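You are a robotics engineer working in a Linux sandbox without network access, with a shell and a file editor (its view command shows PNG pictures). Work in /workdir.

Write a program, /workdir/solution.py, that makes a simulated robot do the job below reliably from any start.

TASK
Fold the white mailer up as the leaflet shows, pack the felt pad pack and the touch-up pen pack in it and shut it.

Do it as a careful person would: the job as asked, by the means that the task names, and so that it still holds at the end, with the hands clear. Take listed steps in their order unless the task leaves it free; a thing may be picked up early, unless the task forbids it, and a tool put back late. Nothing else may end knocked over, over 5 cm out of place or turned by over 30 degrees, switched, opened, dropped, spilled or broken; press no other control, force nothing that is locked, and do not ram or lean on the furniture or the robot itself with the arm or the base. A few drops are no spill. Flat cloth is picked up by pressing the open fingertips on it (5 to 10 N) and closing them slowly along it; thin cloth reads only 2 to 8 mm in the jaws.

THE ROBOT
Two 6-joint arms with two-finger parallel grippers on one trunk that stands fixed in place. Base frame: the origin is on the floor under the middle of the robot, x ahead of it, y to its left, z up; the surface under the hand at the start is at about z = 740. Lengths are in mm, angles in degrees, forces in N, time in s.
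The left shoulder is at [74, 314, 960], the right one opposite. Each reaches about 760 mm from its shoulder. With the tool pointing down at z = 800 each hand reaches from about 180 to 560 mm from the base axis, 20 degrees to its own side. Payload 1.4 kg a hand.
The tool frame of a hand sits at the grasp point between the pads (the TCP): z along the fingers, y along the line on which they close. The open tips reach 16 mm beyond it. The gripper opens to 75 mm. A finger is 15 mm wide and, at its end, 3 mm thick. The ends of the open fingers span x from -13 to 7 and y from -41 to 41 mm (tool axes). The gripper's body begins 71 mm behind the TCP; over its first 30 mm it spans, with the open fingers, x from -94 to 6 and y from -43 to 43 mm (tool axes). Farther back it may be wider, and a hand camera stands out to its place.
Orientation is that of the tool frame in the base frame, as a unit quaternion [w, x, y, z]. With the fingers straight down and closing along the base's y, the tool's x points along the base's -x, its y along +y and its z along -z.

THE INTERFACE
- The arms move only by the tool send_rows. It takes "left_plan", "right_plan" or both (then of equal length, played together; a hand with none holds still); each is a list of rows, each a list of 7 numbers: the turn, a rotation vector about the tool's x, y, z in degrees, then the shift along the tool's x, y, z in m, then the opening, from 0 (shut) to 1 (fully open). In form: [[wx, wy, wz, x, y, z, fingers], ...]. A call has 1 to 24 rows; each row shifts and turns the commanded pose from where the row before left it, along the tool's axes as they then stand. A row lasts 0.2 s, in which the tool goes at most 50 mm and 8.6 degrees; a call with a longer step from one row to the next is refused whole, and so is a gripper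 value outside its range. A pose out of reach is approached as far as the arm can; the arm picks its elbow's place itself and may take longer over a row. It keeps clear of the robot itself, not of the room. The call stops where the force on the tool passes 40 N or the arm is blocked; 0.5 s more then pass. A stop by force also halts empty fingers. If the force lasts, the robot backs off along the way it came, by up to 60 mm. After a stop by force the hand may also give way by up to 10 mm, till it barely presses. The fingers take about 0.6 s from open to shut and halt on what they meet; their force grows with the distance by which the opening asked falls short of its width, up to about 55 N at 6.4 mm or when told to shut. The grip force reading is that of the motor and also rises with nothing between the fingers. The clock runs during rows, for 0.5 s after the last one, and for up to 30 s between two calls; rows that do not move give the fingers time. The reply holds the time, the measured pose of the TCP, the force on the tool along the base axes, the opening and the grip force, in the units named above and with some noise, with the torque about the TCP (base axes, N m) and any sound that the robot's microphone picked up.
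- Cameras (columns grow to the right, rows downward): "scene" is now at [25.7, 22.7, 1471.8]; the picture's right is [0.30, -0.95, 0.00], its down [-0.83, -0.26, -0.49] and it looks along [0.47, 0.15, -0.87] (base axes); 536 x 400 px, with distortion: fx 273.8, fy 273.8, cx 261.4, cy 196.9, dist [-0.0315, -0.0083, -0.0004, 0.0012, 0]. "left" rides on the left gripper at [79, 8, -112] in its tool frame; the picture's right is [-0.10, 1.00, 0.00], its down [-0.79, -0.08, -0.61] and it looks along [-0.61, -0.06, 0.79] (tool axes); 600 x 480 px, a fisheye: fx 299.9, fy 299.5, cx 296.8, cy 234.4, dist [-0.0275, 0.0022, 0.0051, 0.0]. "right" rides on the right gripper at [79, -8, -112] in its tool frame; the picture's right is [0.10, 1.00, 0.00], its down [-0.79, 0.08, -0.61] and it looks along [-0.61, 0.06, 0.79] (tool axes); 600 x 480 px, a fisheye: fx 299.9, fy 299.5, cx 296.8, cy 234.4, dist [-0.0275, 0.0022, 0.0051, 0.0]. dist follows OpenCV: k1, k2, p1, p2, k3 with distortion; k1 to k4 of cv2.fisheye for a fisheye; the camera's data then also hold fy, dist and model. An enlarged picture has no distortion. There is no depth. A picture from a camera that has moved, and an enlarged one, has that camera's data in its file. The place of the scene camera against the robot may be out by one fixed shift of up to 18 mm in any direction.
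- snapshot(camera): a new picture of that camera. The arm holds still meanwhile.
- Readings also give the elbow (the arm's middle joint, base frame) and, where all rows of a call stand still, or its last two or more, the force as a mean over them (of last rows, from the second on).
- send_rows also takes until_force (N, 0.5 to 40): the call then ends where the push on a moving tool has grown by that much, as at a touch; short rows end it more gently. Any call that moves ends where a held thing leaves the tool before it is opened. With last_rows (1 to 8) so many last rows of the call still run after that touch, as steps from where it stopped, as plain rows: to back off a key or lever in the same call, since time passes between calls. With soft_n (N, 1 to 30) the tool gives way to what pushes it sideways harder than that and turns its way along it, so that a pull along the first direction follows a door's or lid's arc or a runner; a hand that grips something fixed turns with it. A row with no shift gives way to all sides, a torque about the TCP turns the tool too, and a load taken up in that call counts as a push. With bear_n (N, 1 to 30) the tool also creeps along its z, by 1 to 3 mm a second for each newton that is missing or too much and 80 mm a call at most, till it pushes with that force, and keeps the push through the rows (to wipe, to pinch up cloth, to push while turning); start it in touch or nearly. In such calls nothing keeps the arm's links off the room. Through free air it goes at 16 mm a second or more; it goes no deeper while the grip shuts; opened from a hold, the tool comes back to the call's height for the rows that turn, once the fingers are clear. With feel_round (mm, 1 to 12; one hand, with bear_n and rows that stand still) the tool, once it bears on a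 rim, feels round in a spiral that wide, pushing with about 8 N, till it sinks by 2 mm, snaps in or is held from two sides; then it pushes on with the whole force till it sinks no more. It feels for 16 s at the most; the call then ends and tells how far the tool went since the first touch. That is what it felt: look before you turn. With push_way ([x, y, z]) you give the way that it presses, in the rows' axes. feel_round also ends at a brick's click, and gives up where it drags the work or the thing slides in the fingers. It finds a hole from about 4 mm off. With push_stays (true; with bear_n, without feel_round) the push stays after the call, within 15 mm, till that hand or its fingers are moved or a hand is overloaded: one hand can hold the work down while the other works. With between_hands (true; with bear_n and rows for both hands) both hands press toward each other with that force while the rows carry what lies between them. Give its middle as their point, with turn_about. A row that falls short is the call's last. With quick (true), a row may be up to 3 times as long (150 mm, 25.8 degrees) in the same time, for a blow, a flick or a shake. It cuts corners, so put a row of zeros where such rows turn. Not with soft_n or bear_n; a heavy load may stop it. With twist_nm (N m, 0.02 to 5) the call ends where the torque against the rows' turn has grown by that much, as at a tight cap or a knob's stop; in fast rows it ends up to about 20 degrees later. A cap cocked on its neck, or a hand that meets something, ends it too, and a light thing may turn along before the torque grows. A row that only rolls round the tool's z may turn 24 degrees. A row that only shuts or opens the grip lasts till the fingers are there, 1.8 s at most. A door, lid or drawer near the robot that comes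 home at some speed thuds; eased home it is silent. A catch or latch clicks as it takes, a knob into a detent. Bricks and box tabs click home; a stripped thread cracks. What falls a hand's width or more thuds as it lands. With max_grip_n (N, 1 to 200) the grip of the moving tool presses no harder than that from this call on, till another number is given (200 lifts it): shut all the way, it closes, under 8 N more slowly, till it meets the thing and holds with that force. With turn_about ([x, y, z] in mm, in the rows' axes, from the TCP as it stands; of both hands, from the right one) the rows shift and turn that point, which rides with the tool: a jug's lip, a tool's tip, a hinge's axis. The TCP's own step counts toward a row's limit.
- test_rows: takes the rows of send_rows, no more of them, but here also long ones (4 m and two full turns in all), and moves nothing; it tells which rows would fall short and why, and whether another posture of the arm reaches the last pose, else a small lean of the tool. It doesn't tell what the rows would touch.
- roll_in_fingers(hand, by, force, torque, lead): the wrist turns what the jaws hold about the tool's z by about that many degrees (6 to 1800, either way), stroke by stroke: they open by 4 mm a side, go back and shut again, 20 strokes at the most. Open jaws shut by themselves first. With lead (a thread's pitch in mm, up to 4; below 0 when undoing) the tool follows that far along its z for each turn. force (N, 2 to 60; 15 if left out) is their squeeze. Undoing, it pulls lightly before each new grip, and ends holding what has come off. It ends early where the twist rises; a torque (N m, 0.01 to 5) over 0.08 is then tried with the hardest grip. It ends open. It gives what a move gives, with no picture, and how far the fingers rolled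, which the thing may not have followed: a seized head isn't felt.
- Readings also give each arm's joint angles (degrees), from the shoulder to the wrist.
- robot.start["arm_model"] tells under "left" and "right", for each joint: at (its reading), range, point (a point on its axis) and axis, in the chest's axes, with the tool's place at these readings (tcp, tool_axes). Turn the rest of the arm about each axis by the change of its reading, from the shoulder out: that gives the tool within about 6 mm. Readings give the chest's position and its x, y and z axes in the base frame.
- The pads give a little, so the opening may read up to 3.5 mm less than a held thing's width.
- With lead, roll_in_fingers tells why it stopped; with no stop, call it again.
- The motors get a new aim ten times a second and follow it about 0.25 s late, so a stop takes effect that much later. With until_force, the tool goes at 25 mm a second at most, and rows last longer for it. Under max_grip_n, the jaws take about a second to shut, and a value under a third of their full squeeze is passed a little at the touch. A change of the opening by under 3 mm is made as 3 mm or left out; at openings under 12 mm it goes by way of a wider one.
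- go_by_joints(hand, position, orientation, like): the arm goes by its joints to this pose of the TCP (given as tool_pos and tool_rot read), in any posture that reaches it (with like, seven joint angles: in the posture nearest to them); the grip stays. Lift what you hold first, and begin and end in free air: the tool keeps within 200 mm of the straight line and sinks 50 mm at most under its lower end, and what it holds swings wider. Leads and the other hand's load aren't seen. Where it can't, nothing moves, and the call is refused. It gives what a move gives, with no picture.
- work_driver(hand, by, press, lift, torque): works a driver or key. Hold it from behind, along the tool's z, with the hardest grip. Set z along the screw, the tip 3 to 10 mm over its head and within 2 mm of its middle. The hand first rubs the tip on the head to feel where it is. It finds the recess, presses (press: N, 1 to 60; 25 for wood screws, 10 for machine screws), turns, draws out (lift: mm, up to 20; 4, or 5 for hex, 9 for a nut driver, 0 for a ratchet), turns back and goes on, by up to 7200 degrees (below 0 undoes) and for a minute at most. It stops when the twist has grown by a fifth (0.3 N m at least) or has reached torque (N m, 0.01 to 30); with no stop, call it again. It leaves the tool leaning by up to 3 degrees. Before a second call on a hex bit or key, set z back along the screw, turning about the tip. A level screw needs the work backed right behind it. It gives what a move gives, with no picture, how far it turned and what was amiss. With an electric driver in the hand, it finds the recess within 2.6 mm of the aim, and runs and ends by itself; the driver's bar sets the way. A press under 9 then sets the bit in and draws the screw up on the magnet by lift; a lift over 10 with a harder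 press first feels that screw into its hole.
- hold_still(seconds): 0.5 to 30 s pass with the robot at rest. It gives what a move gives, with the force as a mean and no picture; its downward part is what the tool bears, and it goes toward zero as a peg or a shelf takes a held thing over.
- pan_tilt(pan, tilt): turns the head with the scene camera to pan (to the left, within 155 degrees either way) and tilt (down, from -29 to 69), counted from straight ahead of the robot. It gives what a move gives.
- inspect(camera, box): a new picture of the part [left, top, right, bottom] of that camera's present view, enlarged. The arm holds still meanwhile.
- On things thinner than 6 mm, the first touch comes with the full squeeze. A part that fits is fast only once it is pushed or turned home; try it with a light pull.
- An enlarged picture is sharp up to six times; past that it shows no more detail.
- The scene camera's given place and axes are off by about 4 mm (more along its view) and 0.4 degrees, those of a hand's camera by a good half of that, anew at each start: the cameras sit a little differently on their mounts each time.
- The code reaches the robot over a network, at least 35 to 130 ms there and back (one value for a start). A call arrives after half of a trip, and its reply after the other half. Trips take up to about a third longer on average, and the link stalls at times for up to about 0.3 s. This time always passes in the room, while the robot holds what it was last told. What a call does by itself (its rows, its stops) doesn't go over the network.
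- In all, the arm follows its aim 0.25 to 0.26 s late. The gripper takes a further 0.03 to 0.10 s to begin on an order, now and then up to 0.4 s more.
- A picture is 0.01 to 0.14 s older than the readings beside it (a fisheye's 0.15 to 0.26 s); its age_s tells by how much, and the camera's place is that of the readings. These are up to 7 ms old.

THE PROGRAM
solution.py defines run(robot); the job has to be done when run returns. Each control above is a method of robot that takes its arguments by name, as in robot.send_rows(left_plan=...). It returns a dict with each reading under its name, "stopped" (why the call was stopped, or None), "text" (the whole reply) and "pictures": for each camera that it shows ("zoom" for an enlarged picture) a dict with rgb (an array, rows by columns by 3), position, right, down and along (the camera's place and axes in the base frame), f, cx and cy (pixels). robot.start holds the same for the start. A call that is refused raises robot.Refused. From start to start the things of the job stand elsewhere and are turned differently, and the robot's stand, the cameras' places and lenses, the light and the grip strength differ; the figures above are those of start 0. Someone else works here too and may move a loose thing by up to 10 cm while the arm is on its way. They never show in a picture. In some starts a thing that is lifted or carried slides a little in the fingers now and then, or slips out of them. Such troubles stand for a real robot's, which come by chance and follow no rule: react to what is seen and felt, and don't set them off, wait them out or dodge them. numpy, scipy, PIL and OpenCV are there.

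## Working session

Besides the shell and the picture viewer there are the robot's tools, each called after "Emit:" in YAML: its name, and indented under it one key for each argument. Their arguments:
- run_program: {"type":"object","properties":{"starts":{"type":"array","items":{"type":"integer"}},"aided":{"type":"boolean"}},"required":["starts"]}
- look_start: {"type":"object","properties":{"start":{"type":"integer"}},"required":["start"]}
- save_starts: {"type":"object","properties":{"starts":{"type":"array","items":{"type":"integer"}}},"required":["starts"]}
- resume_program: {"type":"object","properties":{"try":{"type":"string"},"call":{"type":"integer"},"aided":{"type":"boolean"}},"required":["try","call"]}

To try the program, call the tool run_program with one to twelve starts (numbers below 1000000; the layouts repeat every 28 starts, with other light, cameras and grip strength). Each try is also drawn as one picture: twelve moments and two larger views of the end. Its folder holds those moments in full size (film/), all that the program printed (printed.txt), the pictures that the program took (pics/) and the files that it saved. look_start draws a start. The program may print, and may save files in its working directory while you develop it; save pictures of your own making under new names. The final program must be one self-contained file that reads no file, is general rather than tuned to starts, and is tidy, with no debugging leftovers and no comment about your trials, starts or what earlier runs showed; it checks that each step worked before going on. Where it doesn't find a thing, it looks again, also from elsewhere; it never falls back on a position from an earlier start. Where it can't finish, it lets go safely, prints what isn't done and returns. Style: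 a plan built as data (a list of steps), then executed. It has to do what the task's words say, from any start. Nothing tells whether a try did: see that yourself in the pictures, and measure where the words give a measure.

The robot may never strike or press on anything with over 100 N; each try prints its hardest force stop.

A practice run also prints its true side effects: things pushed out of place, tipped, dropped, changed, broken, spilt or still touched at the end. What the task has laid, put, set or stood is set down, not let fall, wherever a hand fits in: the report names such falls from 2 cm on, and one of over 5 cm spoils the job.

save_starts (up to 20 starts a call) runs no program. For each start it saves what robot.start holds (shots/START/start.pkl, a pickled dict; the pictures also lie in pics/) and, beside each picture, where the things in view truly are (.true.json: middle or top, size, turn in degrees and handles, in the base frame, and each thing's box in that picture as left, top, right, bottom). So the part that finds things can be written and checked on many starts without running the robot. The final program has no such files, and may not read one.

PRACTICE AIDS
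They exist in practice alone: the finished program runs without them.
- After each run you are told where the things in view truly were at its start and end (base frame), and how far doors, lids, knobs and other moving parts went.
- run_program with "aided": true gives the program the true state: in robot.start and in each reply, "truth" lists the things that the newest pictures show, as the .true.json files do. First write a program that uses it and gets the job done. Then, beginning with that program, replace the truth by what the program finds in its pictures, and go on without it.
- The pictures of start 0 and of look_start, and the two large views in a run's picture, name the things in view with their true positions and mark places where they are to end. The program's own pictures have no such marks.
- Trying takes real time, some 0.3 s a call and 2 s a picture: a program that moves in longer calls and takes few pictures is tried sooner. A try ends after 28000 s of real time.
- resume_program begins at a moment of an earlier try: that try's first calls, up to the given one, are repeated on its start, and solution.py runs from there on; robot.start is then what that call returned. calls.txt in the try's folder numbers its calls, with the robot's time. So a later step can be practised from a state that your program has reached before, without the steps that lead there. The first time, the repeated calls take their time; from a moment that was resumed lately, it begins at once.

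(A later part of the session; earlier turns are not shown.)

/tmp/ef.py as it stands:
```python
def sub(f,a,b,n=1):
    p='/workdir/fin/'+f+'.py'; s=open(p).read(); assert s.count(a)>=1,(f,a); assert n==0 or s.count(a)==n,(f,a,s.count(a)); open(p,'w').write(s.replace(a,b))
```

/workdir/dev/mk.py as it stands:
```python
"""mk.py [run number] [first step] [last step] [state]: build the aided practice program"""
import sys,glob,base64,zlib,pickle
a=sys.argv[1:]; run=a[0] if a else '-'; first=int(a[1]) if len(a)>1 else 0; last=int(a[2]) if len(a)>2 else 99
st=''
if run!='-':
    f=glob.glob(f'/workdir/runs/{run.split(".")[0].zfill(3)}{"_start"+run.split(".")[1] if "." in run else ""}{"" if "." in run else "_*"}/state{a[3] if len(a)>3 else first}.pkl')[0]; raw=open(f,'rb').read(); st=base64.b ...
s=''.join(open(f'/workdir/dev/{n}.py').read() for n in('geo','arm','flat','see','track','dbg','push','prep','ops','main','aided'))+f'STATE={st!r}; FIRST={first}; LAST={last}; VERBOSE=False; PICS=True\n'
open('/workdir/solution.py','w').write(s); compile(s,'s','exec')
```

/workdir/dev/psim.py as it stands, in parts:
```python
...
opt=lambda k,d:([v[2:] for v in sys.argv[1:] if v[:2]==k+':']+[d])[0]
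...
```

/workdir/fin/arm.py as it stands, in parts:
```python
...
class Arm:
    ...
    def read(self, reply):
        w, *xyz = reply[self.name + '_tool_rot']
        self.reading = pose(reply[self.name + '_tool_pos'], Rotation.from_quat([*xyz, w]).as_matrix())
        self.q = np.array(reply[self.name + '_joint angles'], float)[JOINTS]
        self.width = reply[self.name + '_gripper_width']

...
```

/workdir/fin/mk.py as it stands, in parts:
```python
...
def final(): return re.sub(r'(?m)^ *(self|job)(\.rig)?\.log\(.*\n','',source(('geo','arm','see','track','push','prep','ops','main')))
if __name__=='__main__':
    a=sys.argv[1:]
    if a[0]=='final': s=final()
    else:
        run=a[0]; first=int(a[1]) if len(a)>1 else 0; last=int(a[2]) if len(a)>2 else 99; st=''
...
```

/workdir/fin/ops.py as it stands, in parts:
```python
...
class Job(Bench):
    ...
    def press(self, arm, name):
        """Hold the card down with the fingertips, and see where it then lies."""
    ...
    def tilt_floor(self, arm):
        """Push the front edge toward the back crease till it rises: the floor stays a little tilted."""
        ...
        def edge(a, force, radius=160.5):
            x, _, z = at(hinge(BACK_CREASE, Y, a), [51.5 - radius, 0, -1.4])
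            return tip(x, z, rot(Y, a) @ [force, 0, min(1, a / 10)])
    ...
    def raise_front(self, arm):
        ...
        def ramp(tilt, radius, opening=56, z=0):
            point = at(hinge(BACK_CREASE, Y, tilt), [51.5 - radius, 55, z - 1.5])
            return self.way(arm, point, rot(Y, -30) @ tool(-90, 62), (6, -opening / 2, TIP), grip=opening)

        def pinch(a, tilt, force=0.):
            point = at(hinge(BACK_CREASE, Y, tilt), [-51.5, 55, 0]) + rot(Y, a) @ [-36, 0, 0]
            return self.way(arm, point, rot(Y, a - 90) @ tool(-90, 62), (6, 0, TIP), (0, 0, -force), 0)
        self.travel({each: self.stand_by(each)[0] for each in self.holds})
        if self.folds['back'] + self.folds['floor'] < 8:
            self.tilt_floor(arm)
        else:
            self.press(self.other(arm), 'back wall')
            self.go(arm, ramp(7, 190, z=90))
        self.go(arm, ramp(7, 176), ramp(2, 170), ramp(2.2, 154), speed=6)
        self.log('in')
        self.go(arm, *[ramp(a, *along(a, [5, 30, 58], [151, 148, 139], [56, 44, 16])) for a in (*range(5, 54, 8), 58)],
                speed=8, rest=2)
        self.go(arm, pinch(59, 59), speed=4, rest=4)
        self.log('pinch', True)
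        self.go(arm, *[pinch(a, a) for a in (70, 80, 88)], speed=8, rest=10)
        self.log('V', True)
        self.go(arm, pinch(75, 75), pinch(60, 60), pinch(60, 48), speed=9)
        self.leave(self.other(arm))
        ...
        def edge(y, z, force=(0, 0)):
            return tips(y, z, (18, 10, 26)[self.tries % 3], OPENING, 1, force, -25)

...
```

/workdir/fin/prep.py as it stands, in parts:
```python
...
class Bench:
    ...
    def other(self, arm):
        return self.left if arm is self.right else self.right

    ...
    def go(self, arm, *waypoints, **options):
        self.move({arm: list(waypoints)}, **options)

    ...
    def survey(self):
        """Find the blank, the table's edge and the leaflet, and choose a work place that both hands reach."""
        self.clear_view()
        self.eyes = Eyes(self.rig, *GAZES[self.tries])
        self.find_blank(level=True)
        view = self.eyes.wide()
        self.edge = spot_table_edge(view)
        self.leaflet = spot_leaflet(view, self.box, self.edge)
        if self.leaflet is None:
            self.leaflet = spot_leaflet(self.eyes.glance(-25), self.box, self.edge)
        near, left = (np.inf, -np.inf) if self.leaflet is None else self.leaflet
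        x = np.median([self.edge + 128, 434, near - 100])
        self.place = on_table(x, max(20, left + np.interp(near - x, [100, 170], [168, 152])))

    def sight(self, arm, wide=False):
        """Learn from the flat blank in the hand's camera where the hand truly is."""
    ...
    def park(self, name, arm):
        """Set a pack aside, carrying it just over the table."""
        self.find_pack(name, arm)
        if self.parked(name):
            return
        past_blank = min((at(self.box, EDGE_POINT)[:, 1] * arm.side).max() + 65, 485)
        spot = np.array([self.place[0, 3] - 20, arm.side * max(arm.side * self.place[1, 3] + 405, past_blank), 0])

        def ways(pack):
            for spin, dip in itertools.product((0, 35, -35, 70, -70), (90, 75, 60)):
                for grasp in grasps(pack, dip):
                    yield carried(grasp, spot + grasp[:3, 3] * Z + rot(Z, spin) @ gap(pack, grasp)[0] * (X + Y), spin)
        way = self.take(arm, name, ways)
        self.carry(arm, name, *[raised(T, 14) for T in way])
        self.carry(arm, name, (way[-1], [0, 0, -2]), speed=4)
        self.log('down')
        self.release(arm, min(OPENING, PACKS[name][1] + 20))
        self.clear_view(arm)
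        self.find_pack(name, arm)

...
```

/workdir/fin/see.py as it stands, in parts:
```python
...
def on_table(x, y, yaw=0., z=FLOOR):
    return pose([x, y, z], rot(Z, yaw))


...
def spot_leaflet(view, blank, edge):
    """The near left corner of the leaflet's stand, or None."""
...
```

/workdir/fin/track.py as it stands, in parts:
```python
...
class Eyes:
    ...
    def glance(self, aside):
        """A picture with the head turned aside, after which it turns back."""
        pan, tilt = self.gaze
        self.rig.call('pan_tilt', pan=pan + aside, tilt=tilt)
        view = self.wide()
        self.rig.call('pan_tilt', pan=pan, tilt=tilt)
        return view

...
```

```bash
cd /workdir; cat dev/psim.py; cat fin/mk.py; cat fin/surv.py; cat /tmp/ef.py; cat fin/ex.py; cat fin/aided.py; cat fin/dbg.py
```

```text
"""psim.py first last [x:code]: the pusher against a quasi-static model of the blank"""
import sys,pickle,time,numpy as np,cv2
opt=lambda k,d:([v[2:] for v in sys.argv[1:] if v[:2]==k+':']+[d])[0]
src=''.join(open(f'/workdir/dev/{n}.py').read() for n in('geo','arm','flat','see','track','push','prep'))
for r in [v[2:] for v in sys.argv if v[:2]=='r:']:
    a,b=r.split('=>'); assert a in src,a; src=src.replace(a,b)
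exec(src)
np.set_printoptions(precision=0,suppress=True,linewidth=170)
LAY=[(430,108,20,310,643,-119),(536,90,-128,298,628,-191),(459,115,-117,244,589,-134),(493,-23,0,260,547,-257),(325,6,114,198,532,-170),(442,63,112,302,586,-191),(451,-29,6,302,640,-148),
(500,93,-148,310,658,-113),(369,-83,20,260,542,-209),(407,14,124,260,598,-134),(417,124,-113,198,544,-107),(437,23,26,242,595,-116),(402,39,-20,246,487,-182),(462,65,11,268,601,-77)]
m=np.zeros((700,700),'u1')
for p in PANELS.values(): cv2.fillPoly(m,[((p[3]+300)[:,::-1]*16).round().astype('i4')],1,shift=4)
m=cv2.morphologyEx(m,cv2.MORPH_CLOSE,np.ones((5,5)))
SD=cv2.GaussianBlur(cv2.distanceTransform(1-m,2,5)-cv2.distanceTransform(m,2,5),(0,0),1); GX,GY=np.gradient(SD)
MU=float(opt('m',.25)); V=opt('v',0)
def simulate(B,paths,rng):
    P={a:np.array([at(T,END) for T in p])+[*rng.normal(0,1.5,2),0] for a,p in paths.items()}
    for a in P: P[a][1:]-=unit(P[a][-1]-P[a][-2]+1e-9)*1.5
    off=[a for a in P if SD[tuple(np.clip(at(inv(B),P[a][0])[:2]+300,0,699).astype(int))]<2]
    for k in range(1,len(next(iter(P.values())))):
        for t in np.arange(6):
            C=[]
            for a in P:
                if a in off: continue
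                p=at(inv(B),P[a][k-1]+(P[a][k]-P[a][k-1])*t/6); v=B[:3,:3].T@(P[a][k]-P[a][k-1])/6; i=tuple(np.clip(p[:2]+300,0,699).round().astype(int))
                n=-unit(np.array([GX[i],GY[i],1e-9])); d=SD[i]-4
                if d<-9: return B
                if d<3:
                    c=p+n*SD[i]-HUB*X; tt=np.cross(Z,n); J=[np.array([f[0],f[1],np.cross(c,f)[2]/GYRATION]) for f in(n,tt)]; C.append((J,v@n-d*(1 if d>0 else .5),v@tt,[0,0]))
            w=np.zeros(3)
            for _ in range(25 if C else 0):
                for J,vn,vt,l in C:
                    new=np.clip(l[0]+(vn-J[0]@w)/(J[0]@J[0]),0,30); w+=J[0]*(new-l[0]); l[0]=new
                    new=np.clip(l[1]+(vt-J[1]@w)/(J[1]@J[1]),-MU*l[0],MU*l[0]); w+=J[1]*(new-l[1]); l[1]=new
            B=B@pose(HUB*X)@on_table(*w[:2],np.degrees(w[2]/GYRATION),0)@pose(-HUB*X)
    return B
class Robot: start=pickle.load(open('/workdir/shots/6/start.pkl','rb'))
a=[int(v) for v in sys.argv[1:] if ':' not in v]; out=[]
for case in range(a[0],a[1]):
    rng=np.random.default_rng(case); x,y,yaw,edge,lx,ly=LAY[case%14]
    job=Bench(Robot); job.edge,job.leaflet=edge,np.array([lx,ly],float); job.true=on_table(x,y,yaw)
    while case>=14:
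        job.true=on_table(edge+rng.uniform(110,245),rng.uniform(-85,125),rng.uniform(-180,180))
        if off_leaflet(job.leaflet,at(job.true,EDGE_POINT))>25 and at(job.true,EDGE_POINT)[:,0].min()>edge-75: break
    job.choose_place(); px,py=job.place[:2,3]; E=at(job.true,EDGE_POINT)[:,1]
    job.packs={'felt pad pack':on_table(px-20,-min(max(405-py,-E.min()+65),485),40,748),'pen pack':on_table(px-20,min(max(py+405,E.max()+65),485),70,748)}
    n=[0]; worst=[99]
    def find(): job.box=slid(job.true,[*rng.normal(0,.5,2),0])
    def shove(paths):
        n[0]+=1; job.true=simulate(job.true,paths,rng); worst[0]=min(worst[0],off_leaflet(job.leaflet,at(job.true,EDGE_POINT)))
        if V: print('  ',*[at(inv(job.box)@p[1],END)[:2] for p in paths.values()],len(paths[job.left])-2,'->',job.true[:2,3],round(heading(job.true)))
    job.find_blank,job.shove=find,shove; job.travel=job.move=lambda *a,**k:0; job.sight=lambda a:True; t=time.time(); ok=''
    if V: print(job.true[:2,3],round(heading(job.true)),'place',job.place[:2,3],'edge',edge,'leaflet',job.leaflet)
    for job.tries in range(4):
        try: job.slide_blank(); break
        except Trouble as e: ok+='F'+str(e)[11:14]
    out.append(n[0]); print(f'{case}:{n[0]}{ok}'+(f'(leaf {worst[0]:.0f})' if worst[0]<10 else ''),end=' ',flush=True)
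print('| mean %.1f'%np.mean(out))
"""mk.py final | mk.py [run number] [first step] [last step] [state]: build the final or the shadow program"""
import sys,glob,base64,zlib,pickle,re
def source(names): return ''.join(open(f'/workdir/fin/{n}.py').read() for n in names)
def final(): return re.sub(r'(?m)^ *(self|job)(\.rig)?\.log\(.*\n','',source(('geo','arm','see','track','push','prep','ops','main')))
if __name__=='__main__':
    a=sys.argv[1:]
    if a[0]=='final': s=final()
    else:
        run=a[0]; first=int(a[1]) if len(a)>1 else 0; last=int(a[2]) if len(a)>2 else 99; st=''
        if run!='-':
            f=glob.glob(f'/workdir/runs/{run.split(".")[0].zfill(3)}{"_start"+run.split(".")[1] if "." in run else ""}{"" if "." in run else "_*"}/state{a[3] if len(a)>3 else first}.pkl')[0]; raw=open(f,'rb').read(); st=base64.b64encode(zlib.compress(raw)).decode(); print(f.split('/')[-2],'call',pickle.loads(raw)['calls'])
        s=source(('geo','arm','see','track','dbg','push','prep','ops','main','aided'))+f'STATE={st!r}; FIRST={first}; LAST={last}; VERBOSE=False; PICS=True\n'
    compile(s,'s','exec'); open('/workdir/solution.py','w').write(s)
"""surv.py: the survey, offline, from the first head pictures of tries"""
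import sys,glob,json,mk,numpy as np,cv2
exec(mk.final())
def pic(f):
    j=json.load(open(f[:-3]+'json')); j=j.get('camera',j) if isinstance(j.get('camera'),dict) else j; j['rgb']=cv2.imread(f)[...,::-1].copy(); return j
if __name__=='__main__':
  for d in sorted(sum([glob.glob(f'/workdir/runs/{r}_start*') for r in sys.argv[1:]],[])):
    F=sorted(glob.glob(d+'/pics/*'+'.png')); S=[f for f in F if 'scene' in f and '000_' not in f]; Zs=[f for f in F if 'zoom' in f]
    class R:
        def call(s,c,**k):
            if c=='snapshot': return {'pictures':{'scene':pic(S[1])}}
            if c=='inspect': return {'pictures':{'zoom':pic(Zs[0])}}
    e=Eyes(R(),0,60); B=e.blank(True); v=e.wide(); edge=spot_table_edge(v); L=spot_leaflet(v,B,edge)
    print(d[-11:],'edge',edge,'leaflet',L,'place',np.median([edge+128,434,L[0]-100]),max(20,L[1]+168))
def sub(f,a,b,n=1):
    p='/workdir/fin/'+f+'.py'; s=open(p).read(); assert s.count(a)>=1,(f,a); assert n==0 or s.count(a)==n,(f,a,s.count(a)); open(p,'w').write(s.replace(a,b))
"""ex.py run.start step last 'code': shadow build that takes the calibration from another try and re-reads the arms"""
import sys,subprocess
subprocess.run([sys.executable,'/workdir/fin/mk.py',*sys.argv[1:4]])
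s=open('/workdir/solution.py').read()
s=s.replace("    JOB=job\n","    JOB=job\n    for a in job.rig.arms.values(): a.read(robot.start); a.let_be()\n    "+sys.argv[4]+"\n")
open('/workdir/solution.py','w').write(s)


# ================================================================ practice only: the truth is logged, never used
DATA,LOG,SEEN=[],[],{}
def _record(job,tag):
    r=job.rig.reply; th=truth(r); job.true_folds.update({k:t['now'] for k,t in th.items() if 'now' in t}); job.true=true_box(r,job.true)
    DATA.append(dict(call=job.rig.calls,step=job.step,tag=tag,folds=dict(job.true_folds),seen=[k for k in th if k in PANELS],box=job.gauge@job.true,prior=(job.box,dict(job.folds)),levelling=job.eyes.levelling,wood=job.eyes.whole.wood,
        arms={n:(a.true_chain(a.q),a.width) for n,a in job.rig.arms.items()},packs={k:(t['centre'],t['yaw'],t.get('tilt')) for k,t in th.items() if k[-4:]=='pack'},gauge=job.gauge,slack=job.slack(),loose=job.asked))
    pickle.dump(DATA,open('data.pkl','wb'))
_zoom=Eyes.zoom
def _zoomed(self,*a,**k):
    v=_zoom(self,*a,**k)
    if AIDED and JOB.step>5: _record(JOB,JOB.tag)
    return v
Eyes.zoom=_zoomed
def _log(self,tag,pic=False):
    if tag[:2]=='==':
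        LOG.append(f'{tag} ({self.step}) call {self.rig.calls}')
        if self.tries: print('again',self.step)
        return
    if isinstance(pic,Arm):
        a=pic; pic=False; N=inv(self.box)@a.now; w=a.width/2
        tag+=f" tip {at(N,[6,w*a.side,TIP]).round(1)} F{np.round(self.rig.reply.get(a.name+'_force',0))}"
        if VERBOSE: self.rig.snapshot(a)
    if (pic and PICS or tag[:7]=='trouble') and self.step>5:
        self.tag=tag; self.eyes.zoom(np.concatenate([at(T,o[1,:,:3]) for T,o in zip(panel_poses(self.box,{**self.folds,**self.true_folds}).values(),FACES)]))
    o=' '.join(f"{a.name[0]}{at(inv(self.box)@a.now,END).round().astype(int)}w{a.width:.0f}" for a in self.rig.moved if at(a.now,END)[2]<920 and self.box is not None)
    LOG.append(f"  {self.rig.calls} {tag}: {news(self)} | {o}"); open('log.txt','w').write('\n'.join(LOG))
def news(self):
    now=fine(self.rig.reply).split(); seen=SEEN.copy(); SEEN.update({re.match('[a-z]+=|.',w).group():w for w in now})
    return ' '.join(w for w in now if w not in seen.values())
_play=Rig.play
def _played(self,plans,**k):
    self.moved=list(plans); return _play(self,plans,**k)
Rig.play=_played
Rig.log=lambda s,q:setattr(s,'q',q)
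def short(k): return ''.join(w[0] for w in k.split()) if ' ' in k else k
def brief(f): return ' '.join(f"{short(k)}={v:.0f}" for k,v in f.items() if abs(v)>1.5)
_look=Job.look
def _looked(self,**loose):
    self.tag,self.asked='look',loose or self.loose; free=[*self.slack(),*self.asked]; _look(self,**loose); o=''
    if AIDED:
        d,w=gap(self.gauge@self.true,self.box); bad=[k for k in free if k in DATA[-1]['seen'] and abs(self.folds[k]-self.true_folds[k])>{'front':3,'back':4,'lid':8,'outer':5,'top':99,'inner':99,'tuck':25}.get(k.split()[-1],9)]
        if bad or np.abs(d).max()>3.5 or abs(w[2])>1.2: o=f" OFF {np.r_[d[:2],w[2]]} "+' '.join(f'{short(k)}={self.true_folds[k]:.0f}' for k in bad)
    LOG.append(f'  {self.rig.calls} look {self.box[:2,3]} {heading(self.box):.1f} q{self.rig.q:.2f} {brief({k:self.folds[k] for k in free})}{o}')
Job.log,Job.look,Job.tag,Job.asked=_log,_looked,'',{}
_find=Bench.find_blank
def _found(self,level=False):
    _find(self,level)
    if AIDED: self.true=true_box(self.rig.reply); self.gauge=self.box@inv(self.true)
    LOG.append(f'  blank {self.box[:2,3]} {heading(self.box):.1f}')
Bench.find_blank=_found
_pack=Bench.find_pack
def _packed(self,n,a):
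    T=_pack(self,n,a); LOG.append(f'  {n} {T[:2,3]} {heading(T):.0f}'); return T
Bench.find_pack=_packed
_sight=Bench.sight
def _sighted(self,a,**k):
    self.rig.settle(); N=a.now; ok=_sight(self,a,**k); LOG.append(f'  sight {a.name} {ok} {gap(N,a.now)[0]} {gap(N,a.now)[1]}'); return ok
Bench.sight=_sighted
_call=Rig.call
def _counted(self,c,**k):
    self.calls+=1; r=_call(self,c,**k)
    extra={k for k in set(r)-KNOWN if not any(w in k for w in('stops so far','stopped in','joints allow','mean force','times; it','taken'))}
    if extra or r.get('stopped'): LOG.append(f"    {self.calls} {({k:str(r[k])[:80] for k in extra})} {r.get('stopped')}")
    return r
KNOWN={h+k for h in HANDS for k in('_tool_pos','_tool_rot','_force','_moment','_gripper_width','_grasp_force','_joint angles','_elbow')}|{'time','text','stopped','pictures','truth','chest position','chest axes','head pan, tilt'}
Rig.call=_counted; Rig.calls=0; Rig.moved=[]
def dump(job):
    e=job.eyes
    return {'arms':{n:a.__dict__ for n,a in job.rig.arms.items()},'job':{k:v for k,v in job.__dict__.items() if k not in('rig','left','right','eyes','holds','taken')},
            'holds':{a.name:v for a,v in job.holds.items()},'eyes':e and ({k:v for k,v in e.whole.pic.items() if k!='rgb'},e.levelling,e.whole.wood,(e.scenery*15).round().astype('u1')),'calls':job.rig.calls}
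def restore(robot,st):
    job=Job.__new__(Job); rig=job.rig=Rig.__new__(Rig); rig.robot=robot; rig.reply=robot.start; rig.arms={}; rig.heard=set(); rig.moved=[]
    for n,d in st['arms'].items(): rig.arms[n]=Arm.__new__(Arm); rig.arms[n].__dict__.update(d)
    job.left=rig.left=rig.arms['left']; job.right=rig.right=rig.arms['right']; job.__dict__.update({'taken':{},**st['job']}); rig.calls=st['calls']
    job.holds={a:st.get('holds',{}).get(n) for n,a in rig.arms.items()}
    e=job.eyes=Eyes.__new__(Eyes); pic,e.levelling,wood,sc=st['eyes']; e.scenery=sc/np.float32(15); e.rig=rig; e.gaze=(0,60); e.whole=e.view({**pic,'rgb':np.full((400,536,3),200,'u1')},wood)
    return job
def run(robot):
    global JOB,AIDED
    AIDED='truth' in robot.start
    if STATE: job=restore(robot,pickle.loads(zlib.decompress(base64.b64decode(STATE))))
    else: job=Job(robot); job.true_folds={}
    JOB=job
    try:
        for k,step in list(enumerate(PLAN))[FIRST:LAST]:
            pickle.dump(dump(job),open(f'state{k}.pkl','wb')); job.step=k
            if not carry_out(job,step): print('NOT DONE',k,step.title); break
            if k==0: LOG.append(f'  edge {job.edge} leaflet {job.leaflet} place {job.place[:2,3]}')
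        else: pickle.dump(dump(job),open(f'state{k+1}.pkl','wb'))
    finally: open('log.txt','w').write('\n'.join(LOG))
    print('end call',job.rig.calls,'looks off:',sum('OFF' in l for l in LOG),brief(job.true_folds or job.folds))


import pickle, time, base64, zlib
np.set_printoptions(precision=1, suppress=True, linewidth=170)
NAMES={'front wall':'front','back wall':'back','lid':'lid','tuck flap':'tuck',**{s+a:s+b for s in('left ','right ') for a,b in(('front ear','front ear'),('back ear','back ear'),('lid wing','wing'),('outer wall','outer'),('wall top','top'),('inner wall','inner'))}}
def truth(r):
    return {NAMES.get(k,k):t for t in r.get('truth',[]) for k in[t['name'].replace('white mailer ','')]}
def true_box(r,old=None):
    th=truth(r)
    if 'white mailer' not in th: return old
    m=th['white mailer']; nm={'front':(-51.5,0),'back':(51.5,0),'left outer':(0,93),'right outer':(0,-93)}
    A=[(v,th[k]['pivot'][:2]) for k,v in nm.items() if k in th]+[((0,0),m['centre'][:2])]
    x=least_squares(lambda x:np.r_[np.ravel([at(pose([x[0],x[1],0],rot([0,0,1],x[2])),[*a,0])[:2]-b for a,b in A]),x[2]-m['yaw']-90],[*m['centre'][:2],m['yaw']+90]).x
    return pose([*x[:2],741.4],rot([0,0,1],x[2]))
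def fine(r):
    th=truth(r); m=th.get('white mailer',{})
    return ' '.join(f"{''.join(w[0] for w in k.split()) if ' ' in k else k}={t['now']:.0f}" for k,t in sorted(th.items()) if 'now' in t and abs(t['now'])>1.5)+(f" @{m['centre'][0]:.0f},{m['centre'][1]:.0f},{m['centre'][2]:.0f} y{m['yaw']+90:.0f} t{m['tilt']}" if m else '')
```

```bash
cd /workdir; cat fin/arm.py; cat dev/dry.py | head -120
```

```text
# ---------------------------------------------------------------- the arms
JOINTS = [0, 1, 3, 4, 5, 6]
TIP = 16.0
END = (0, 0, TIP)
OPENING = 75.0
# In the tool frame: marks on the open fingertips, the outermost points of the hand, the wrist and its motor.
TIP_MARKS = np.array([[5.2, -39.4, 14.3], [5.2, 39.4, 14.3]])
HAND = np.array([(x, y, z) for y in (-1, 1) for x, y, z in ((0, 41 * y, 16), (-30, 62 * y, -56), (-94, 50 * y, -60),
                                                            (105, 22 * y, -112), (-44, 30 * y, -195))])
WRIST = (-44, 0, -166)
WRIST_MOTOR = [(-142, 0, -150), (-142, 0, -200)]


def tips_at(point, R, spot=END):
    """The tool's pose in orientation R at which this spot of the hand lies at this point."""
    return pose(point - R @ spot, R)


class Trouble(Exception):
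    """A step did not work."""


class Arm:
    """One arm: its joints, what was last commanded, and how its true pose differs from its readings."""
    # Joint offsets, sag per N m, and the shift of the arm's foot: expected values and spreads.
    USUAL = np.array([0, 0, 0, 0, 0, 0, .08, .5, 1, 0, 0, 0])
    SPREAD = np.array([1.5, 2.5, 3, 4, 3, 3, .1, .3, .7, 9, 9, 7])
    STIFFNESS = np.array([4, 6, 3.7, .3, .28, .15])  # N m per degree

    def __init__(self, name, start):
        model = start['arm_model'][name]
        self.name, self.side = name, 1 if name == 'left' else -1
        self.chest = pose(start['chest position'])
        self.zero, self.range, self.points, self.axes = (
            np.array(model[key], float)[JOINTS] for key in ('at', 'range', 'point', 'axis'))
        self.axes = unit(self.axes)
        self.home = pose(model['tcp'], Rotation.from_matrix(np.array(model['tool_axes']).T).as_matrix())
        self.errors = self.USUAL.copy()
        self.sightings = []
        self.read(start)
        self.local_q, self.local = self.q, np.zeros(6)
        self.mount = inv(self.reading) @ camera_pose(start['pictures'][name])
        self.grip, self.astray = self.width, False
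        self.let_be()

    def let_be(self):
        """Take the present readings as what is commanded."""
        self.command, self.goal_q, self.push = self.reading, self.q, np.zeros(3)

    def read(self, reply):
        w, *xyz = reply[self.name + '_tool_rot']
        self.reading = pose(reply[self.name + '_tool_pos'], Rotation.from_quat([*xyz, w]).as_matrix())
        self.q = np.array(reply[self.name + '_joint angles'], float)[JOINTS]
        self.width = reply[self.name + '_gripper_width']

    def chain(self, q):
        """Tool pose, and each joint's axis and point, at the joint angles q."""
        T, axes, points = self.chest, [], []
        for angle, point, axis in zip(q - self.zero, self.points, self.axes):
            axes.append(T[:3, :3] @ axis)
            points.append(at(T, point))
            T = T @ hinge(point, axis, angle)
        return T @ self.home, np.array(axes), np.array(points)

    def true_chain(self, q, errors=None):
        """The same as they truly stand, with the joints' offsets and their sag under the arm's weight."""
        near = np.exp(-np.sum(((q - self.local_q) / [25, 25, 40, 40, 40, 70]) ** 2)) if errors is None else 0
        errors = self.errors if errors is None else errors
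        T, axes, points = self.chain(q)
        centres = np.r_[(points[1:4] + points[2:5]) / 2, points[5:], [at(T, [-44, 0, -85])]]
        weights = np.array([11.8, 8.8, 4.4, 3.9, 6.9])
        q = q + errors[:6]
        for j in (1, 2, 3):
            lever = weights[j - 1:] @ (centres[j - 1:] - points[j]) / 1000
            q[j] += errors[5 + j] * (lever[0] * axes[j, 1] - lever[1] * axes[j, 0])
        T, axes, points = self.chain(q)
        return nudge(pose(errors[9:]) @ T, self.local * near), axes, points + errors[9:]

    def truly(self, q, reading, errors=None):
        """The true pose of the tool that goes with these readings."""
        return self.true_chain(q, errors)[0] @ inv(self.chain(q)[0]) @ reading

    @property
    def now(self):
        return self.truly(self.q, self.reading)

    @property
    def goal(self):
        return self.true_chain(self.goal_q)[0]

    def give(self, q, push):
        """How far the soft joints must be commanded beyond q for the fingertips to exert this force."""
        T, axes, points = self.chain(q)
        return np.cross(axes, at(T, [0, 0, TIP]) - points) @ push / 1000 / self.STIFFNESS

    def solve(self, T, q):
        """Joint readings near q that put the tool truly at T, and by how much (mm and degrees) they miss it.
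        At the end of its reach the hand leans, rather than that the fingertips fall short."""
        low, high = self.range[:, 0] + [2, 2, 24, 2, 8, 2], self.range[:, 1] - 2
        for _ in range(25):
            here, axes, points = self.true_chain(q)
            d, w = at(T, END) - at(here, END), gap(here, T)[1]
            J, free = np.r_[np.radians(np.cross(axes, at(here, END) - points)).T, axes.T * .5], np.ones(6, bool)
            for _ in range(2):
                step = np.linalg.solve((J * free).T @ (J * free) + .005 * np.eye(6), (J * free).T @ np.r_[d, w * .5])
                free &= np.where(step < 0, q > low, q < high)
            if np.abs(step).max() < .01:
                break
            q = np.clip(q + step * min(1, 20 / np.abs(step).max()), low, high)
        return q, np.linalg.norm(np.r_[d, w])

    def postures(self, poses):
        """Joint readings that take the tool through these poses, as far as they are within reach."""
        q, miss = self.solve(poses[0], np.array([10., 40, 100, 0, 80, 0]))
        if miss > .5:
            q = np.r_[q[:5], -.8 * q[5]]
        for T in poses:
            q, miss = self.solve(T, q)
            if miss > .5:
                return
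            yield q

    def margin(self, q):
        """Degrees to the nearest stop of a joint, or to a stretched elbow."""
        return (np.abs(self.range - q[:, None]).min(1) - [0, 0, 15, 0, 0, 0]).min()

    def learn(self, camera, weight=1.0):
        """Take in where the hand's camera truly stood at the present readings."""
        self.sightings.append((self.q, self.reading, camera @ inv(self.mount), weight))

        def misfit(x):
            rows = [(x - self.USUAL) / self.SPREAD]
            for q, reading, seen, w in self.sightings:
                d, t = gap(self.truly(q, reading, x), seen)
                rows.append(np.r_[d / .9, t / .3] * w)
            return np.concatenate(rows)
        self.errors = least_squares(misfit, self.errors, x_scale=self.SPREAD, loss='soft_l1', f_scale=2,
                                    max_nfev=6).x
        self.local_q = self.q
        self.local = .8 * np.concatenate(gap(self.truly(self.q, self.reading, self.errors), self.sightings[-1][2]))


class Rig:
    """Both arms, moved along waypoints given as true poses."""

    def __init__(self, robot):
        self.robot = robot
        self.arms = {name: Arm(name, robot.start) for name in HANDS}
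        self.left, self.right = self.arms['left'], self.arms['right']
        self.reply, self.heard = robot.start, set()

    def call(self, control, **arguments):
        self.reply = getattr(self.robot, control)(**arguments)
        self.heard.update(re.findall(r'\w+', self.reply.get('heard', '')))
        if 'left_tool_pos' in self.reply:
            for arm in self.arms.values():
                arm.read(self.reply)
        return self.reply

    def move(self, paths, speed=20.0, spin=6.0, rest=0, **options):
        """paths: for each moving arm a list of waypoints. A waypoint is a pose, an opening in mm, a force in N
        (as a list) that the fingertips are to exert, a tuple of these, or None. Tells why it stopped, if it did."""
        track = {arm: [(arm.goal, arm.grip, arm.push)] for arm in paths}
        for k in range(max(map(len, paths.values()))):
            ends, n = {}, 1
            for arm, path in paths.items():
                T, grip, push = before = track[arm][-1]
                item = path[k] if k < len(path) else None
                for part in item if isinstance(item, tuple) else (item,):
                    if isinstance(part, np.ndarray):
                        T = part
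                    elif isinstance(part, list):
                        push = np.array(part, float)
                    elif isinstance(part, (int, float)):
                        grip = part
                ends[arm] = T, grip, push
                d, w = gap(before[0], T)
                n = max(n, np.linalg.norm(d) / speed, np.linalg.norm(w) / spin, abs(grip - before[1]) / 25,
                        np.linalg.norm(push - before[2]) / 5)
            n = int(np.ceil(n - 1e-3))
            for arm in paths:
                (A, a, f), (B, b, g) = track[arm][-1], ends[arm]
                track[arm] += [(blend(A, B, t), a + (b - a) * t, f + (g - f) * t) for t in np.arange(1, n + 1) / n]
        plans = {}
        for arm, steps in track.items():
            q, plans[arm] = arm.goal_q, []
            for T, grip, push in steps[1:] + steps[-1:] * rest:
                q, miss = arm.solve(T, q)
                if miss > 16:
                    raise Trouble(f'the {arm.name} arm does not reach {T[:3, 3].round()}')
                plans[arm].append((q, grip, push))
        return self.play(plans, **options)

    def travel(self, routes, **options):
        """Go through free air by the joints, which never runs into their stops.
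        routes: for each moving arm a list of joint readings."""
        plans = {}
        for arm, route in routes.items():
            corners = np.array([arm.goal_q, *route])
            rows = np.r_[0, np.abs(np.diff(corners, axis=0) / [3, 3, 3.5, 5, 5, 6]).max(1).cumsum()]
            plans[arm] = corners, rows
        n = int(max(rows[-1] for _, rows in plans.values())) + 1
        stopped = self.play({arm: [(np.array(along(rows[-1] * k / n, rows, *corners.T)), arm.grip, np.zeros(3))
                                   for k in range(1, n + 1)] for arm, (corners, rows) in plans.items()}, **options)
        for arm in routes:
            self.anchor(arm)
        return stopped

    def settle(self):
        """Wait till the arms are at rest."""
        for _ in range(4):
            before = {arm: arm.q for arm in self.arms.values()}
            if all(np.abs(arm.goal_q - q).max() < 1.5 for arm, q in before.items()):
                return
            self.call('hold_still', seconds=.6)
            if all(np.abs(arm.q - q).max() < .15 for arm, q in before.items()):
                return

    def dwell(self, seconds):
        self.call('hold_still', seconds=min(seconds, 30))

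    def snapshot(self, arm):
        self.settle()
        return self.call('snapshot', camera=arm.name)['pictures'][arm.name]

    def play(self, plans, carrying=False, **options):
        """Send lists of (joint readings, opening, force), one row each. Tells why it stopped, if it did."""
        while any(plans.values()):
            rows = {}
            for arm, plan in plans.items():
                rows[arm.name + '_plan'] = []
                for arm.goal_q, arm.grip, arm.push in plan[:24]:
                    T = arm.chain(arm.goal_q + arm.give(arm.goal_q, arm.push))[0]
                    d, w = gap(arm.command, T)
                    T = blend(arm.command, T, 1 / max(1, np.linalg.norm(d) / 49, np.linalg.norm(w) / 8.5))
                    step, arm.command = inv(arm.command) @ T, T
                    row = [*turn_of(step[:3, :3]), *step[:3, 3] / 1000, np.clip(arm.grip / OPENING, 0, 1)]
                    rows[arm.name + '_plan'].append([float(v) for v in row])
            aims = {arm: arm.command for arm in self.arms.values()}
            reply, done = self.call('send_rows', **rows, **options), 24
            stopped = reply['stopped']
            for arm in self.arms.values():
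                short = next((reply[key] for key in reply if key.startswith(arm.name + ' hand out of reach')), None)
                if reply['stopped'] or short:
                    arm.let_be()
                    arm.astray = True
                if short and np.linalg.norm(gap(arm.reading, aims[arm])[0]) > 20:
                    stopped = short
            if stopped:
                if carrying or 'left the tool' not in stopped:
                    return stopped
                done = min(int(re.search(r'row (\d+)', stopped).group(1)), min(map(len, plans.values())) - 1)
            plans = {arm: plan[done:] for arm, plan in plans.items()}
        return None

    def anchor(self, arm):
        """After a stop or a row that fell short the commanded pose is not known exactly; in free air, name it anew."""
        if arm.astray:
            x, y, z, w = Rotation.from_matrix(arm.command[:3, :3]).as_quat()
            self.call('go_by_joints', hand=arm.name, position=arm.command[:3, 3].tolist(), orientation=[w, x, y, z],
                      like=np.insert(arm.q, 2, 0).tolist())
            arm.astray = False
"""dry.py first last [x y yaw] [s:start] [p:rows] [l:limit]: clearances along the plan, offline"""
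import sys,pickle,inspect,json,numpy as np,cv2,body
exec(''.join(open(f'/workdir/dev/{n}.py').read() for n in('geo','arm','flat','see','track','push')))
for n in('prep','ops','main'): exec(compile(open(f'/workdir/dev/{n}.py').read(),n,'exec'))
np.set_printoptions(precision=0,suppress=True,linewidth=170)
opt=lambda k,d:([v[2:] for v in sys.argv[1:] if v[:2]==k+':']+[d])[0]
a=[v for v in sys.argv[1:] if ':' not in v]; first,last=int(a[0]),int(a[1]); cx,cy,yaw=map(float,a[2:5]) if len(a)>2 else(440,20,0)
want=[int(k) for k in opt('p','-1').split(',')]; LIM=float(opt('l',6)); S=opt('s',None)
exec(opt('x','pass'))
class Robot: start=pickle.load(open(f'/workdir/shots/{S or 6}/start.pkl','rb'))
job=Job(Robot); job.box=job.place=on_table(cx,cy,yaw); job.leaflet=np.array([cx,cy])+eval(opt('f','90,-195')); job.edge=200; state={'tilt':0.}; queue=[]; row=0; step=-1; ims=[]; LOW=[]
job.packs={'felt pad pack':on_table(cx-20,cy-405,40,748.5),'pen pack':on_table(cx-20,cy+405,70,748.5)}
if S:
    th={t['name']:t for c in('left','right','scene') for t in json.load(open(f'/workdir/shots/{S}/pics/000_{c}.true.json'))['things']}
    job.box=on_table(*th['white mailer']['centre'][:2],th['white mailer']['yaw']+90)
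    job.packs={k:on_table(*th[n]['centre'][:2],th[n]['yaw'],748.5) for k,n in(('felt pad pack',)*2,('pen pack','touch-up pen pack'))}
    pic=Robot.start['pictures']['scene']; v=View(pic,camera_pose(pic)); job.edge=spot_table_edge(v); job.leaflet=spot_leaflet(v,job.box,job.edge)
    job.leaflet=np.array([job.edge+300.,-110])
    while off_leaflet(job.leaflet,at(job.box,EDGE_POINT))<40 and job.leaflet[0]<job.edge+400: job.leaflet+=[5,-10]
    if S=='10': job.leaflet=np.array([544,-107.])
    job.place=on_table(np.median([job.edge+128,434,job.leaflet[0]-100]),max(20,job.leaflet[1]+195)); print('START',S,'edge',job.edge,'leaflet',job.leaflet,'place',job.place[:2,3])
HP='tip finger carriage body motor lug cam stalk'.split()
ROOM=[('chest',body.Hull(body.cube((-70,125),(-230,230),(860,915))),np.eye(4)),('plate',body.Hull(body.cube((-70,125),(-420,420),(880,905))),np.eye(4)),
      ('leaflet',body.Hull(np.array([(x,y,z) for y in(0,-420) for x,z in((0,0),(134,265),(193,0))],float)),pose([*job.leaflet,740]))]
def note(self,paths,k,n):
    new={}
    for p in paths.values():
        if k<len(p) and isinstance(p[k],tuple): new.update(next((v for v in p[k] if isinstance(v,dict)),{}))
    old=dict(state); state.update(new)
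    queue.extend({key:old.get(key,0)+(v-old.get(key,0))*t for key,v in state.items()} for t in np.arange(1,n+1)/n)
def play(self,plans,**kw):
    global row
    near={}; low={}; n=max(map(len,plans.values())); r0=row; margin=(99,'')
    for i in range(n):
        for a,p in plans.items(): a.goal_q,a.grip,a.push=p[i]; a.q=a.goal_q; a.reading=a.chain(a.q)[0]; a.width=a.grip if a.grip or not HELD.get(a) else PACKS[HELD[a]][1]
        st=dict(queue[min(i,len(queue)-1)]); row+=1
        if not first<=step<=last: continue
        for a in plans: low[a.name[0]]=np.minimum(low.get(a.name[0],999),[a.q[2],a.q[4],88-abs(a.q[3])])
        if LIM<-10:
            for a in plans: m=np.minimum(a.q-a.range[:,0]-[0,0,22,0,6,0],a.range[:,1]-a.q); margin=min(margin,(m.min(),f'{a.name[0]}J{m.argmin()+1}'))
            continue
        B=job.box
        if st['tilt']: B=B@hinge(np.array([51.5,0,0]),Y,st['tilt']); st['back']=max(st['tilt'],st.get('back',0))
        ps={a:body.parts(a,a.goal_q,a.width) for a in self.arms.values()}
        for a,T in REL.items(): ps[a].append(('pack',PK[HELD[a]],a.goal@T))
        d=body.vs_parts(*ps.values(),36); d={k:v-(8 if all(n.rstrip('+-') in HP for n in k) else 28) for k,v in d.items()}
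        d={('L'+k[0],'R'+k[1]):v for k,v in d.items()}
        for a in ps:
            if a not in plans and not BOTH: continue
            e={**body.vs_box(ps[a],B,st,LIM),**body.vs_table(ps[a]),**body.vs_parts([p for p in ps[a] if p[0]!='upper'],ROOM+[(k[:3],PK[k],T) for k,T in job.packs.items() if k!=HELD.get(a)],20)}
            d.update({(a.name[0].upper()+m,t):v for (m,t),v in e.items() if not((m[:3]=='tip' and t not in('leaflet','fel','pen') and PLAN[step][1].__name__!='pack_in' or m in('pack','tip+','tip-') and t in('table','floor')) and v>-2.5)})
            m=np.minimum(a.q-a.range[:,0],a.range[:,1]-a.q); margin=min(margin,(m.min(),f'{a.name[0]}J{m.argmin()+1}'))
        for k,v in d.items():
            if v<LIM and v<near.get(k,(99,))[0] and re.search(opt('o',''),'/'.join(k)): near[k]=(v,row)
        if row in want:
            it=body.scene(B,st,*ps.values())+[(PK[k],T,(0,200,0)) for k,T in job.packs.items() if k not in HELD.values()]; ims.append(np.hstack([body.draw(it,az,el,job.box[:3,3]+[0,0,70],1.0,(500,380)) for az,el in((180,12),(180,90),(110,15))])); cv2.putText(ims[-1],str(row),(3,15),0,.5,0)
    queue.clear()
    if getattr(self,'strain',0)>1.5 and first<=step<=last: print('   STRAIN',[f.filename[0]+str(f.lineno) for f in inspect.stack() if f.filename in('ops','prep')][-1],margin[1],round(self.strain))
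    self.strain=0
    for k,v in low.items():
        if v[0]<float(opt('e',0)): print('   ELBOW',[f.filename[0]+str(f.lineno) for f in inspect.stack() if f.filename in('ops','prep')][-1],k,v)
    best={}
    for (m,t),(v,r) in sorted(near.items(),key=lambda t:t[1]): best.setdefault((m[0],t.rstrip('+-')),f'{m}/{t}:{v:.0f}@{r}')
    if LIM>-10 and (near or margin[0]<5): print(f'   {[f.filename[0]+str(f.lineno) for f in inspect.stack() if f.filename in("ops","prep")][-1]} rows {r0+1}-{row}:',' '.join(list(best.values())[:5]),f'{margin[1]} margin {margin[0]:.0f}' if margin[0]<5 else '')
BOTH=opt('b',0); HELD,REL={},{}; PK={k:body.Hull(body.cube(*[(-v/2,v/2) for v in s])) for k,s in PACKS.items()}
Rig.note,Rig.play=note,play; Rig.call=lambda *a,**k:{}
Arm.now=property(lambda a:a.goal); Job.sight=lambda s,a,**k:a.sightings.append(0) or True
Job.find_blank=lambda s,*a,**k:s.clear_view(); Job.survey=lambda s:s.clear_view(); Job.find_pack=lambda s,n,a:s.packs[n]; Job.pack_in_hand_view=lambda s,a,n:s.packs[n]
_take,_stroke,_pull=Job.take,Pusher.plan,Job.pull_in
def take(s,a,n,w): HELD[a]=n; way=_take(s,a,n,w); REL[a]=inv(a.goal)@s.packs[n]; return way
def pull(s,a,p): print('   pull in'); _pull(s,a,p); s.packs[HELD[a]]=pose(-90*unit((p[:3,3]-a.points[0])*[1,1,0]))@p
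def stroke(s,B,G):
    import time; t=time.time(); p=_stroke(s,B,G); n=len(p[job.left])-2
    job.next=next(r[n] for r,m,h in s.strokes(B,G,min(25,s.room(B)-2,s.room(G)-2)) if len(r)>n and all(np.allclose(tips_at(h[a][1][n+1],h[a][0]),p[a][-1]) for a in p))
    print('   stroke to',job.next[:2,3],round(heading(job.next)),'e%d'%min(job.ease(a,[raised(q[0],50),*q,raised(q[-1],60)]) for a,q in p.items()),'%.0fs'%(time.time()-t)); return p
def log(s,tag,*a):
    if tag[:6]=='stroke': s.box=s.next
    if tag=='shove': s.packs['felt pad pack']=pose([9,0,0])@s.packs['felt pad pack']
    if tag in('down','set'):
        for arm in list(REL): T=arm.goal@REL.pop(arm); s.packs[HELD[arm]]=on_table(*T[:2,3],heading(T),748.5+3*(tag=='set')); 
Job.take,Job.log,Job.pull_in=take,log,pull; Job.slide_blank=lambda s:setattr(s,'box',s.place)
Job.see_packs=lambda s:0
Job.look=lambda s,**k:s.folds.update({k:v for k,v in state.items() if k!='tilt'})
try:
    for step,(_,name,args,*_) in list(enumerate(PLAN))[:last+1]:
        name=name.__name__
        if step<first and step in(1,4,5)+(2,3)*(not S): continue
        if step>=first and not S: print(step,name,args,'row',row)
        HELD.clear()
        if name=='park' and job.parked(args[0]): continue
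        getattr(job,name)(*[job.rig.arms.get(a,a) for a in args])
        job.look()
except Trouble as e: print('TROUBLE',e,[f.filename+str(f.lineno) for f in inspect.trace() if f.filename in('ops','prep')])
if ims: cv2.imwrite('/tmp/m.png',np.vstack(ims))
```

```bash
cd /workdir; cp dev/psim.py fin/psim.py; python - <<'E'
s=open('fin/psim.py').read()
s=s.replace("src=''.join(open(f'/workdir/dev/{n}.py').read() for n in('geo','arm','flat','see','track','push','prep'))","import mk; src=mk.final()")
s=s.replace("(462,65,11,268,601,-77)]","(462,65,11,268,601,-77),(562,162,-143,358,655,-47)]")
s=s.replace("LAY[case%14]","LAY[int(opt('l',case%15))]").replace("while case>=14:","while case>=15:")
s=s.replace("job.choose_place(); px,py=job.place[:2,3];","job.choose_place(); job.place=eval(opt('p','job.place')); px,py=job.place[:2,3];")
open('fin/psim.py','w').write(s)
E
python - <<'E'
exec(open('/tmp/ef.py').read())
sub('prep',"""            self.leaflet = spot_leaflet(self.eyes.glance(-25), self.box, self.edge)
        near, left =""","""            self.leaflet = spot_leaflet(self.eyes.glance(-25), self.box, self.edge)
        self.choose_place()

    def choose_place(self):
        \"\"\"Where both hands reach the mailer, clear of the leaflet. On a far table its front wall juts over the edge.\"\"\"
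        near, left =""")
sub('prep',"""        x = np.median([self.edge + 128, 434, near - 100])
""","""        x = np.median([self.edge + 128, 434, near - 100])
        if x > 442:
            x = np.median([self.edge + 70, 434, self.edge + 84])
""")
sub('prep','"""Find the blank, the table\'s edge and the leaflet, and choose a work place that both hands reach."""','"""Find the blank, the table\'s edge and the leaflet, and choose a work place."""')
E
export OMP_NUM_THREADS=1; cd fin; time python psim.py 14 15 v:1; python psim.py 15 27 l:14; grep -n "edge\|blank \|stroke" ../runs/109_start18/log.txt | head -20; grep -i "table\|leaflet" -r ../runs/108_start18/*.txt | head
```

```text
[562. 162.] -143 place [434. 105.] edge 358 leaflet [655. -47.]
   [ -54. -185.] [195. 107.] 10 -> [531. 188.] -108
   [-115.  -72.] [228. -82.] 5 -> [530. 166.] -94
   [ 144. -125.] [264.  35.] 12 -> [524. 245.] -72
   [-113.  -30.] [228. -80.] 8 -> [550. 236.] -48
   [-77. 142.] [  53. -185.] 18 -> [445. 137.] -19
   [-77. 141.] [  53. -185.] 5 -> [426. 102.] -11
   [-25. 219.] [ 143. -125.] 4 -> [441. 110.] 0
14:7 | mean 7.0
15:10 16:8 17:6 18:3 19:6 20:4 21:7 22:8 23:9 24:3 25:2 26:6 | mean 6.0
2:  blank [562.3 162.1] -142.4
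3:  edge 358.0 leaflet [655.  -47.2] place [486. 105.]
15:  blank [562.3 162.1] -142.4
34:  blank [562.3 162.1] -142.4
37:  89 stroke 14 of 14: @521,162,741 y243 | l[  56 -242   -1]w0 r[ 64 143  -2]w0
38:  blank [526.9 178.9] -116.9
41:  102 stroke 5 of 5: @531,187,742 y245 | l[-102 -144    0]w0 r[230  47   1]w0
42:  blank [537.3 203.5] -114.7
45:  121 stroke 11 of 11: @494,124,742 y260 | l[ -20 -103    0]w0 r[274 137  -1]w0
46:  blank [500.4 141.1] -99.5
49:  135 stroke 5 of 5: @498,105,742 y270 | l[-81 -86   0]w0 r[261 -35  -1]w0
50:  blank [504.5 122.1] -90.0
53:  146 stroke 3 of 3: @499,91,742 y269 | l[-98  34   0]w0 r[243 -85  -1]w0
54:  blank [505.  107.3] -91.0
57:  156 stroke 2 of 2: @496,96,742 y270 | l[ 141 -124    0]w0 r[191 108  -1]w0
58:  blank [502.  113.5] -90.1
61:  173 stroke 8 of 8: @498,45,742 y260 | l[-48  96   0]w0 r[ 261 -118   -1]w0
62:  blank [504.4  61.6] -100.3
65:  184 stroke 3 of 3: @499,56,741 y261 | l[218 -74   0]w0 r[249  45   1]w0
66:  blank [505.7  73.4] -99.0
real	0m6.258s
user	0m5.508s
sys	0m0.632s
```

View /workdir/runs/108_start18/pics/000_scene.png

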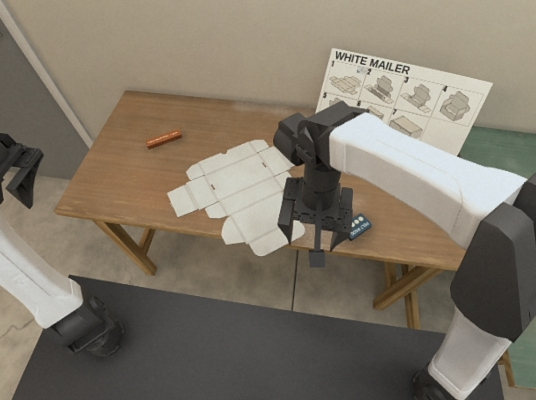

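```bash
cd /workdir; grep -n "^PACKS" -A2 fin/see.py; grep -n "def spot_table_edge" -A16 fin/see.py; python - <<'E'
exec(open('/tmp/ef.py').read())
sub('prep',"""        x = np.median([self.edge + 128, 434, near - 100])
        if x > 442:
            x = np.median([self.edge + 70, 434, self.edge + 84])
        self.place = on_table(x, max(20, left + np.interp(near - x, [100, 170], [168, 152])))
""","""        x = np.median([self.edge + 128, 434, near - 100] if self.edge < 315 else [self.edge + 70, 434, self.edge + 80])
        self.place = on_table(x, max(20, left + np.interp(near - x, [100, 170, 220], [168, 152, 120])))
""")
sub('prep','''"""Where both hands reach the mailer, clear of the leaflet. On a far table its front wall juts over the edge."""''','''"""Where both hands reach the mailer, clear of the leaflet. On a far table it juts over the edge."""''')
sub('prep',"""        spot = np.array([self.place[0, 3] - 20, arm.side * max(arm.side * self.place[1, 3] + 405, past_blank), 0])
""","""        spot = np.array([max(self.place[0, 3] - 20, self.edge + 80),
                         arm.side * max(arm.side * self.place[1, 3] + 405, past_blank), 0])
""")
sub('ops',"""        if self.folds['back'] + self.folds['floor'] < 8:
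            self.tilt_floor(arm)
        else:
            self.press(self.other(arm), 'back wall')
            self.go(arm, ramp(7, 190, z=90))
        self.go(arm, ramp(7, 176), ramp(2, 170), ramp(2.2, 154), speed=6)
""","""        juts = self.box[0, 3] - self.edge < 97
        if self.folds['back'] + self.folds['floor'] < 8 and not juts:
            self.tilt_floor(arm)
        else:
            self.press(self.other(arm), 'back wall')
            self.go(arm, ramp(7, 190, z=90))
        under = -4 if juts else 2
        self.go(arm, ramp(7, 176), ramp(under, 172 - under), ramp(under + .2, 154), speed=6)
""")
E
export OMP_NUM_THREADS=1; cd fin; python psim.py 0 15; python psim.py 15 27 l:14; cd ..; python fin/mk.py - 0
```

```text
7:PACKS = {'felt pad pack': np.array([75., 45, 17]), 'pen pack': np.array([115., 28, 17])}
8-
9-
138:def spot_table_edge(view):
139-    """How far ahead of the robot the table top begins."""
140-    chart, x, y = view.from_above(view.r * (view.b < 1.25 * view.r), TABLE, 2.)
141-    level = np.percentile(chart[:, np.abs(y) < 480], 70, axis=1)
142-    top = level > .85 * np.median(level[(x > 360) & (x < 460)])
143-    return x[np.argmax(np.convolve(top, np.ones(25), 'valid') == 25)]
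144-
145-
146-def spot_leaflet(view, blank, edge):
147-    """The near left corner of the leaflet's stand, or None."""
148-    chart, x, y = view.from_above((view.b > 1.3) & (view.b > 1.45 * view.r), TABLE, 3.)
149-    chart = (chart > .5) & (x[:, None] > edge + 150) & (x[:, None] < edge + 500) & (y < 100) & (y > -400)
150-    covered = np.zeros(chart.shape, 'u1')
151-    for panel in PANELS.values():
152-        outline = at(blank, np.c_[panel[3], np.zeros(len(panel[3]))])[:, :2]
153-        cv2.fillPoly(covered, [((outline - [x[0], y[0]]) / 3)[:, ::-1].round().astype('i4')], 1)
154-    chart = closed(chart.astype('u1'), 3) > grown(covered, 7)
0:2 1:4 2:5 3:5 4:4 5:3 6:1 7:5 8:3 9:3 10:6 11:1 12:3 13:3 14:10 | mean 3.9
15:9 16:9 17:7 18:3 19:5 20:4 21:8 22:7 23:9 24:4 25:2 26:5 | mean 6.0
```

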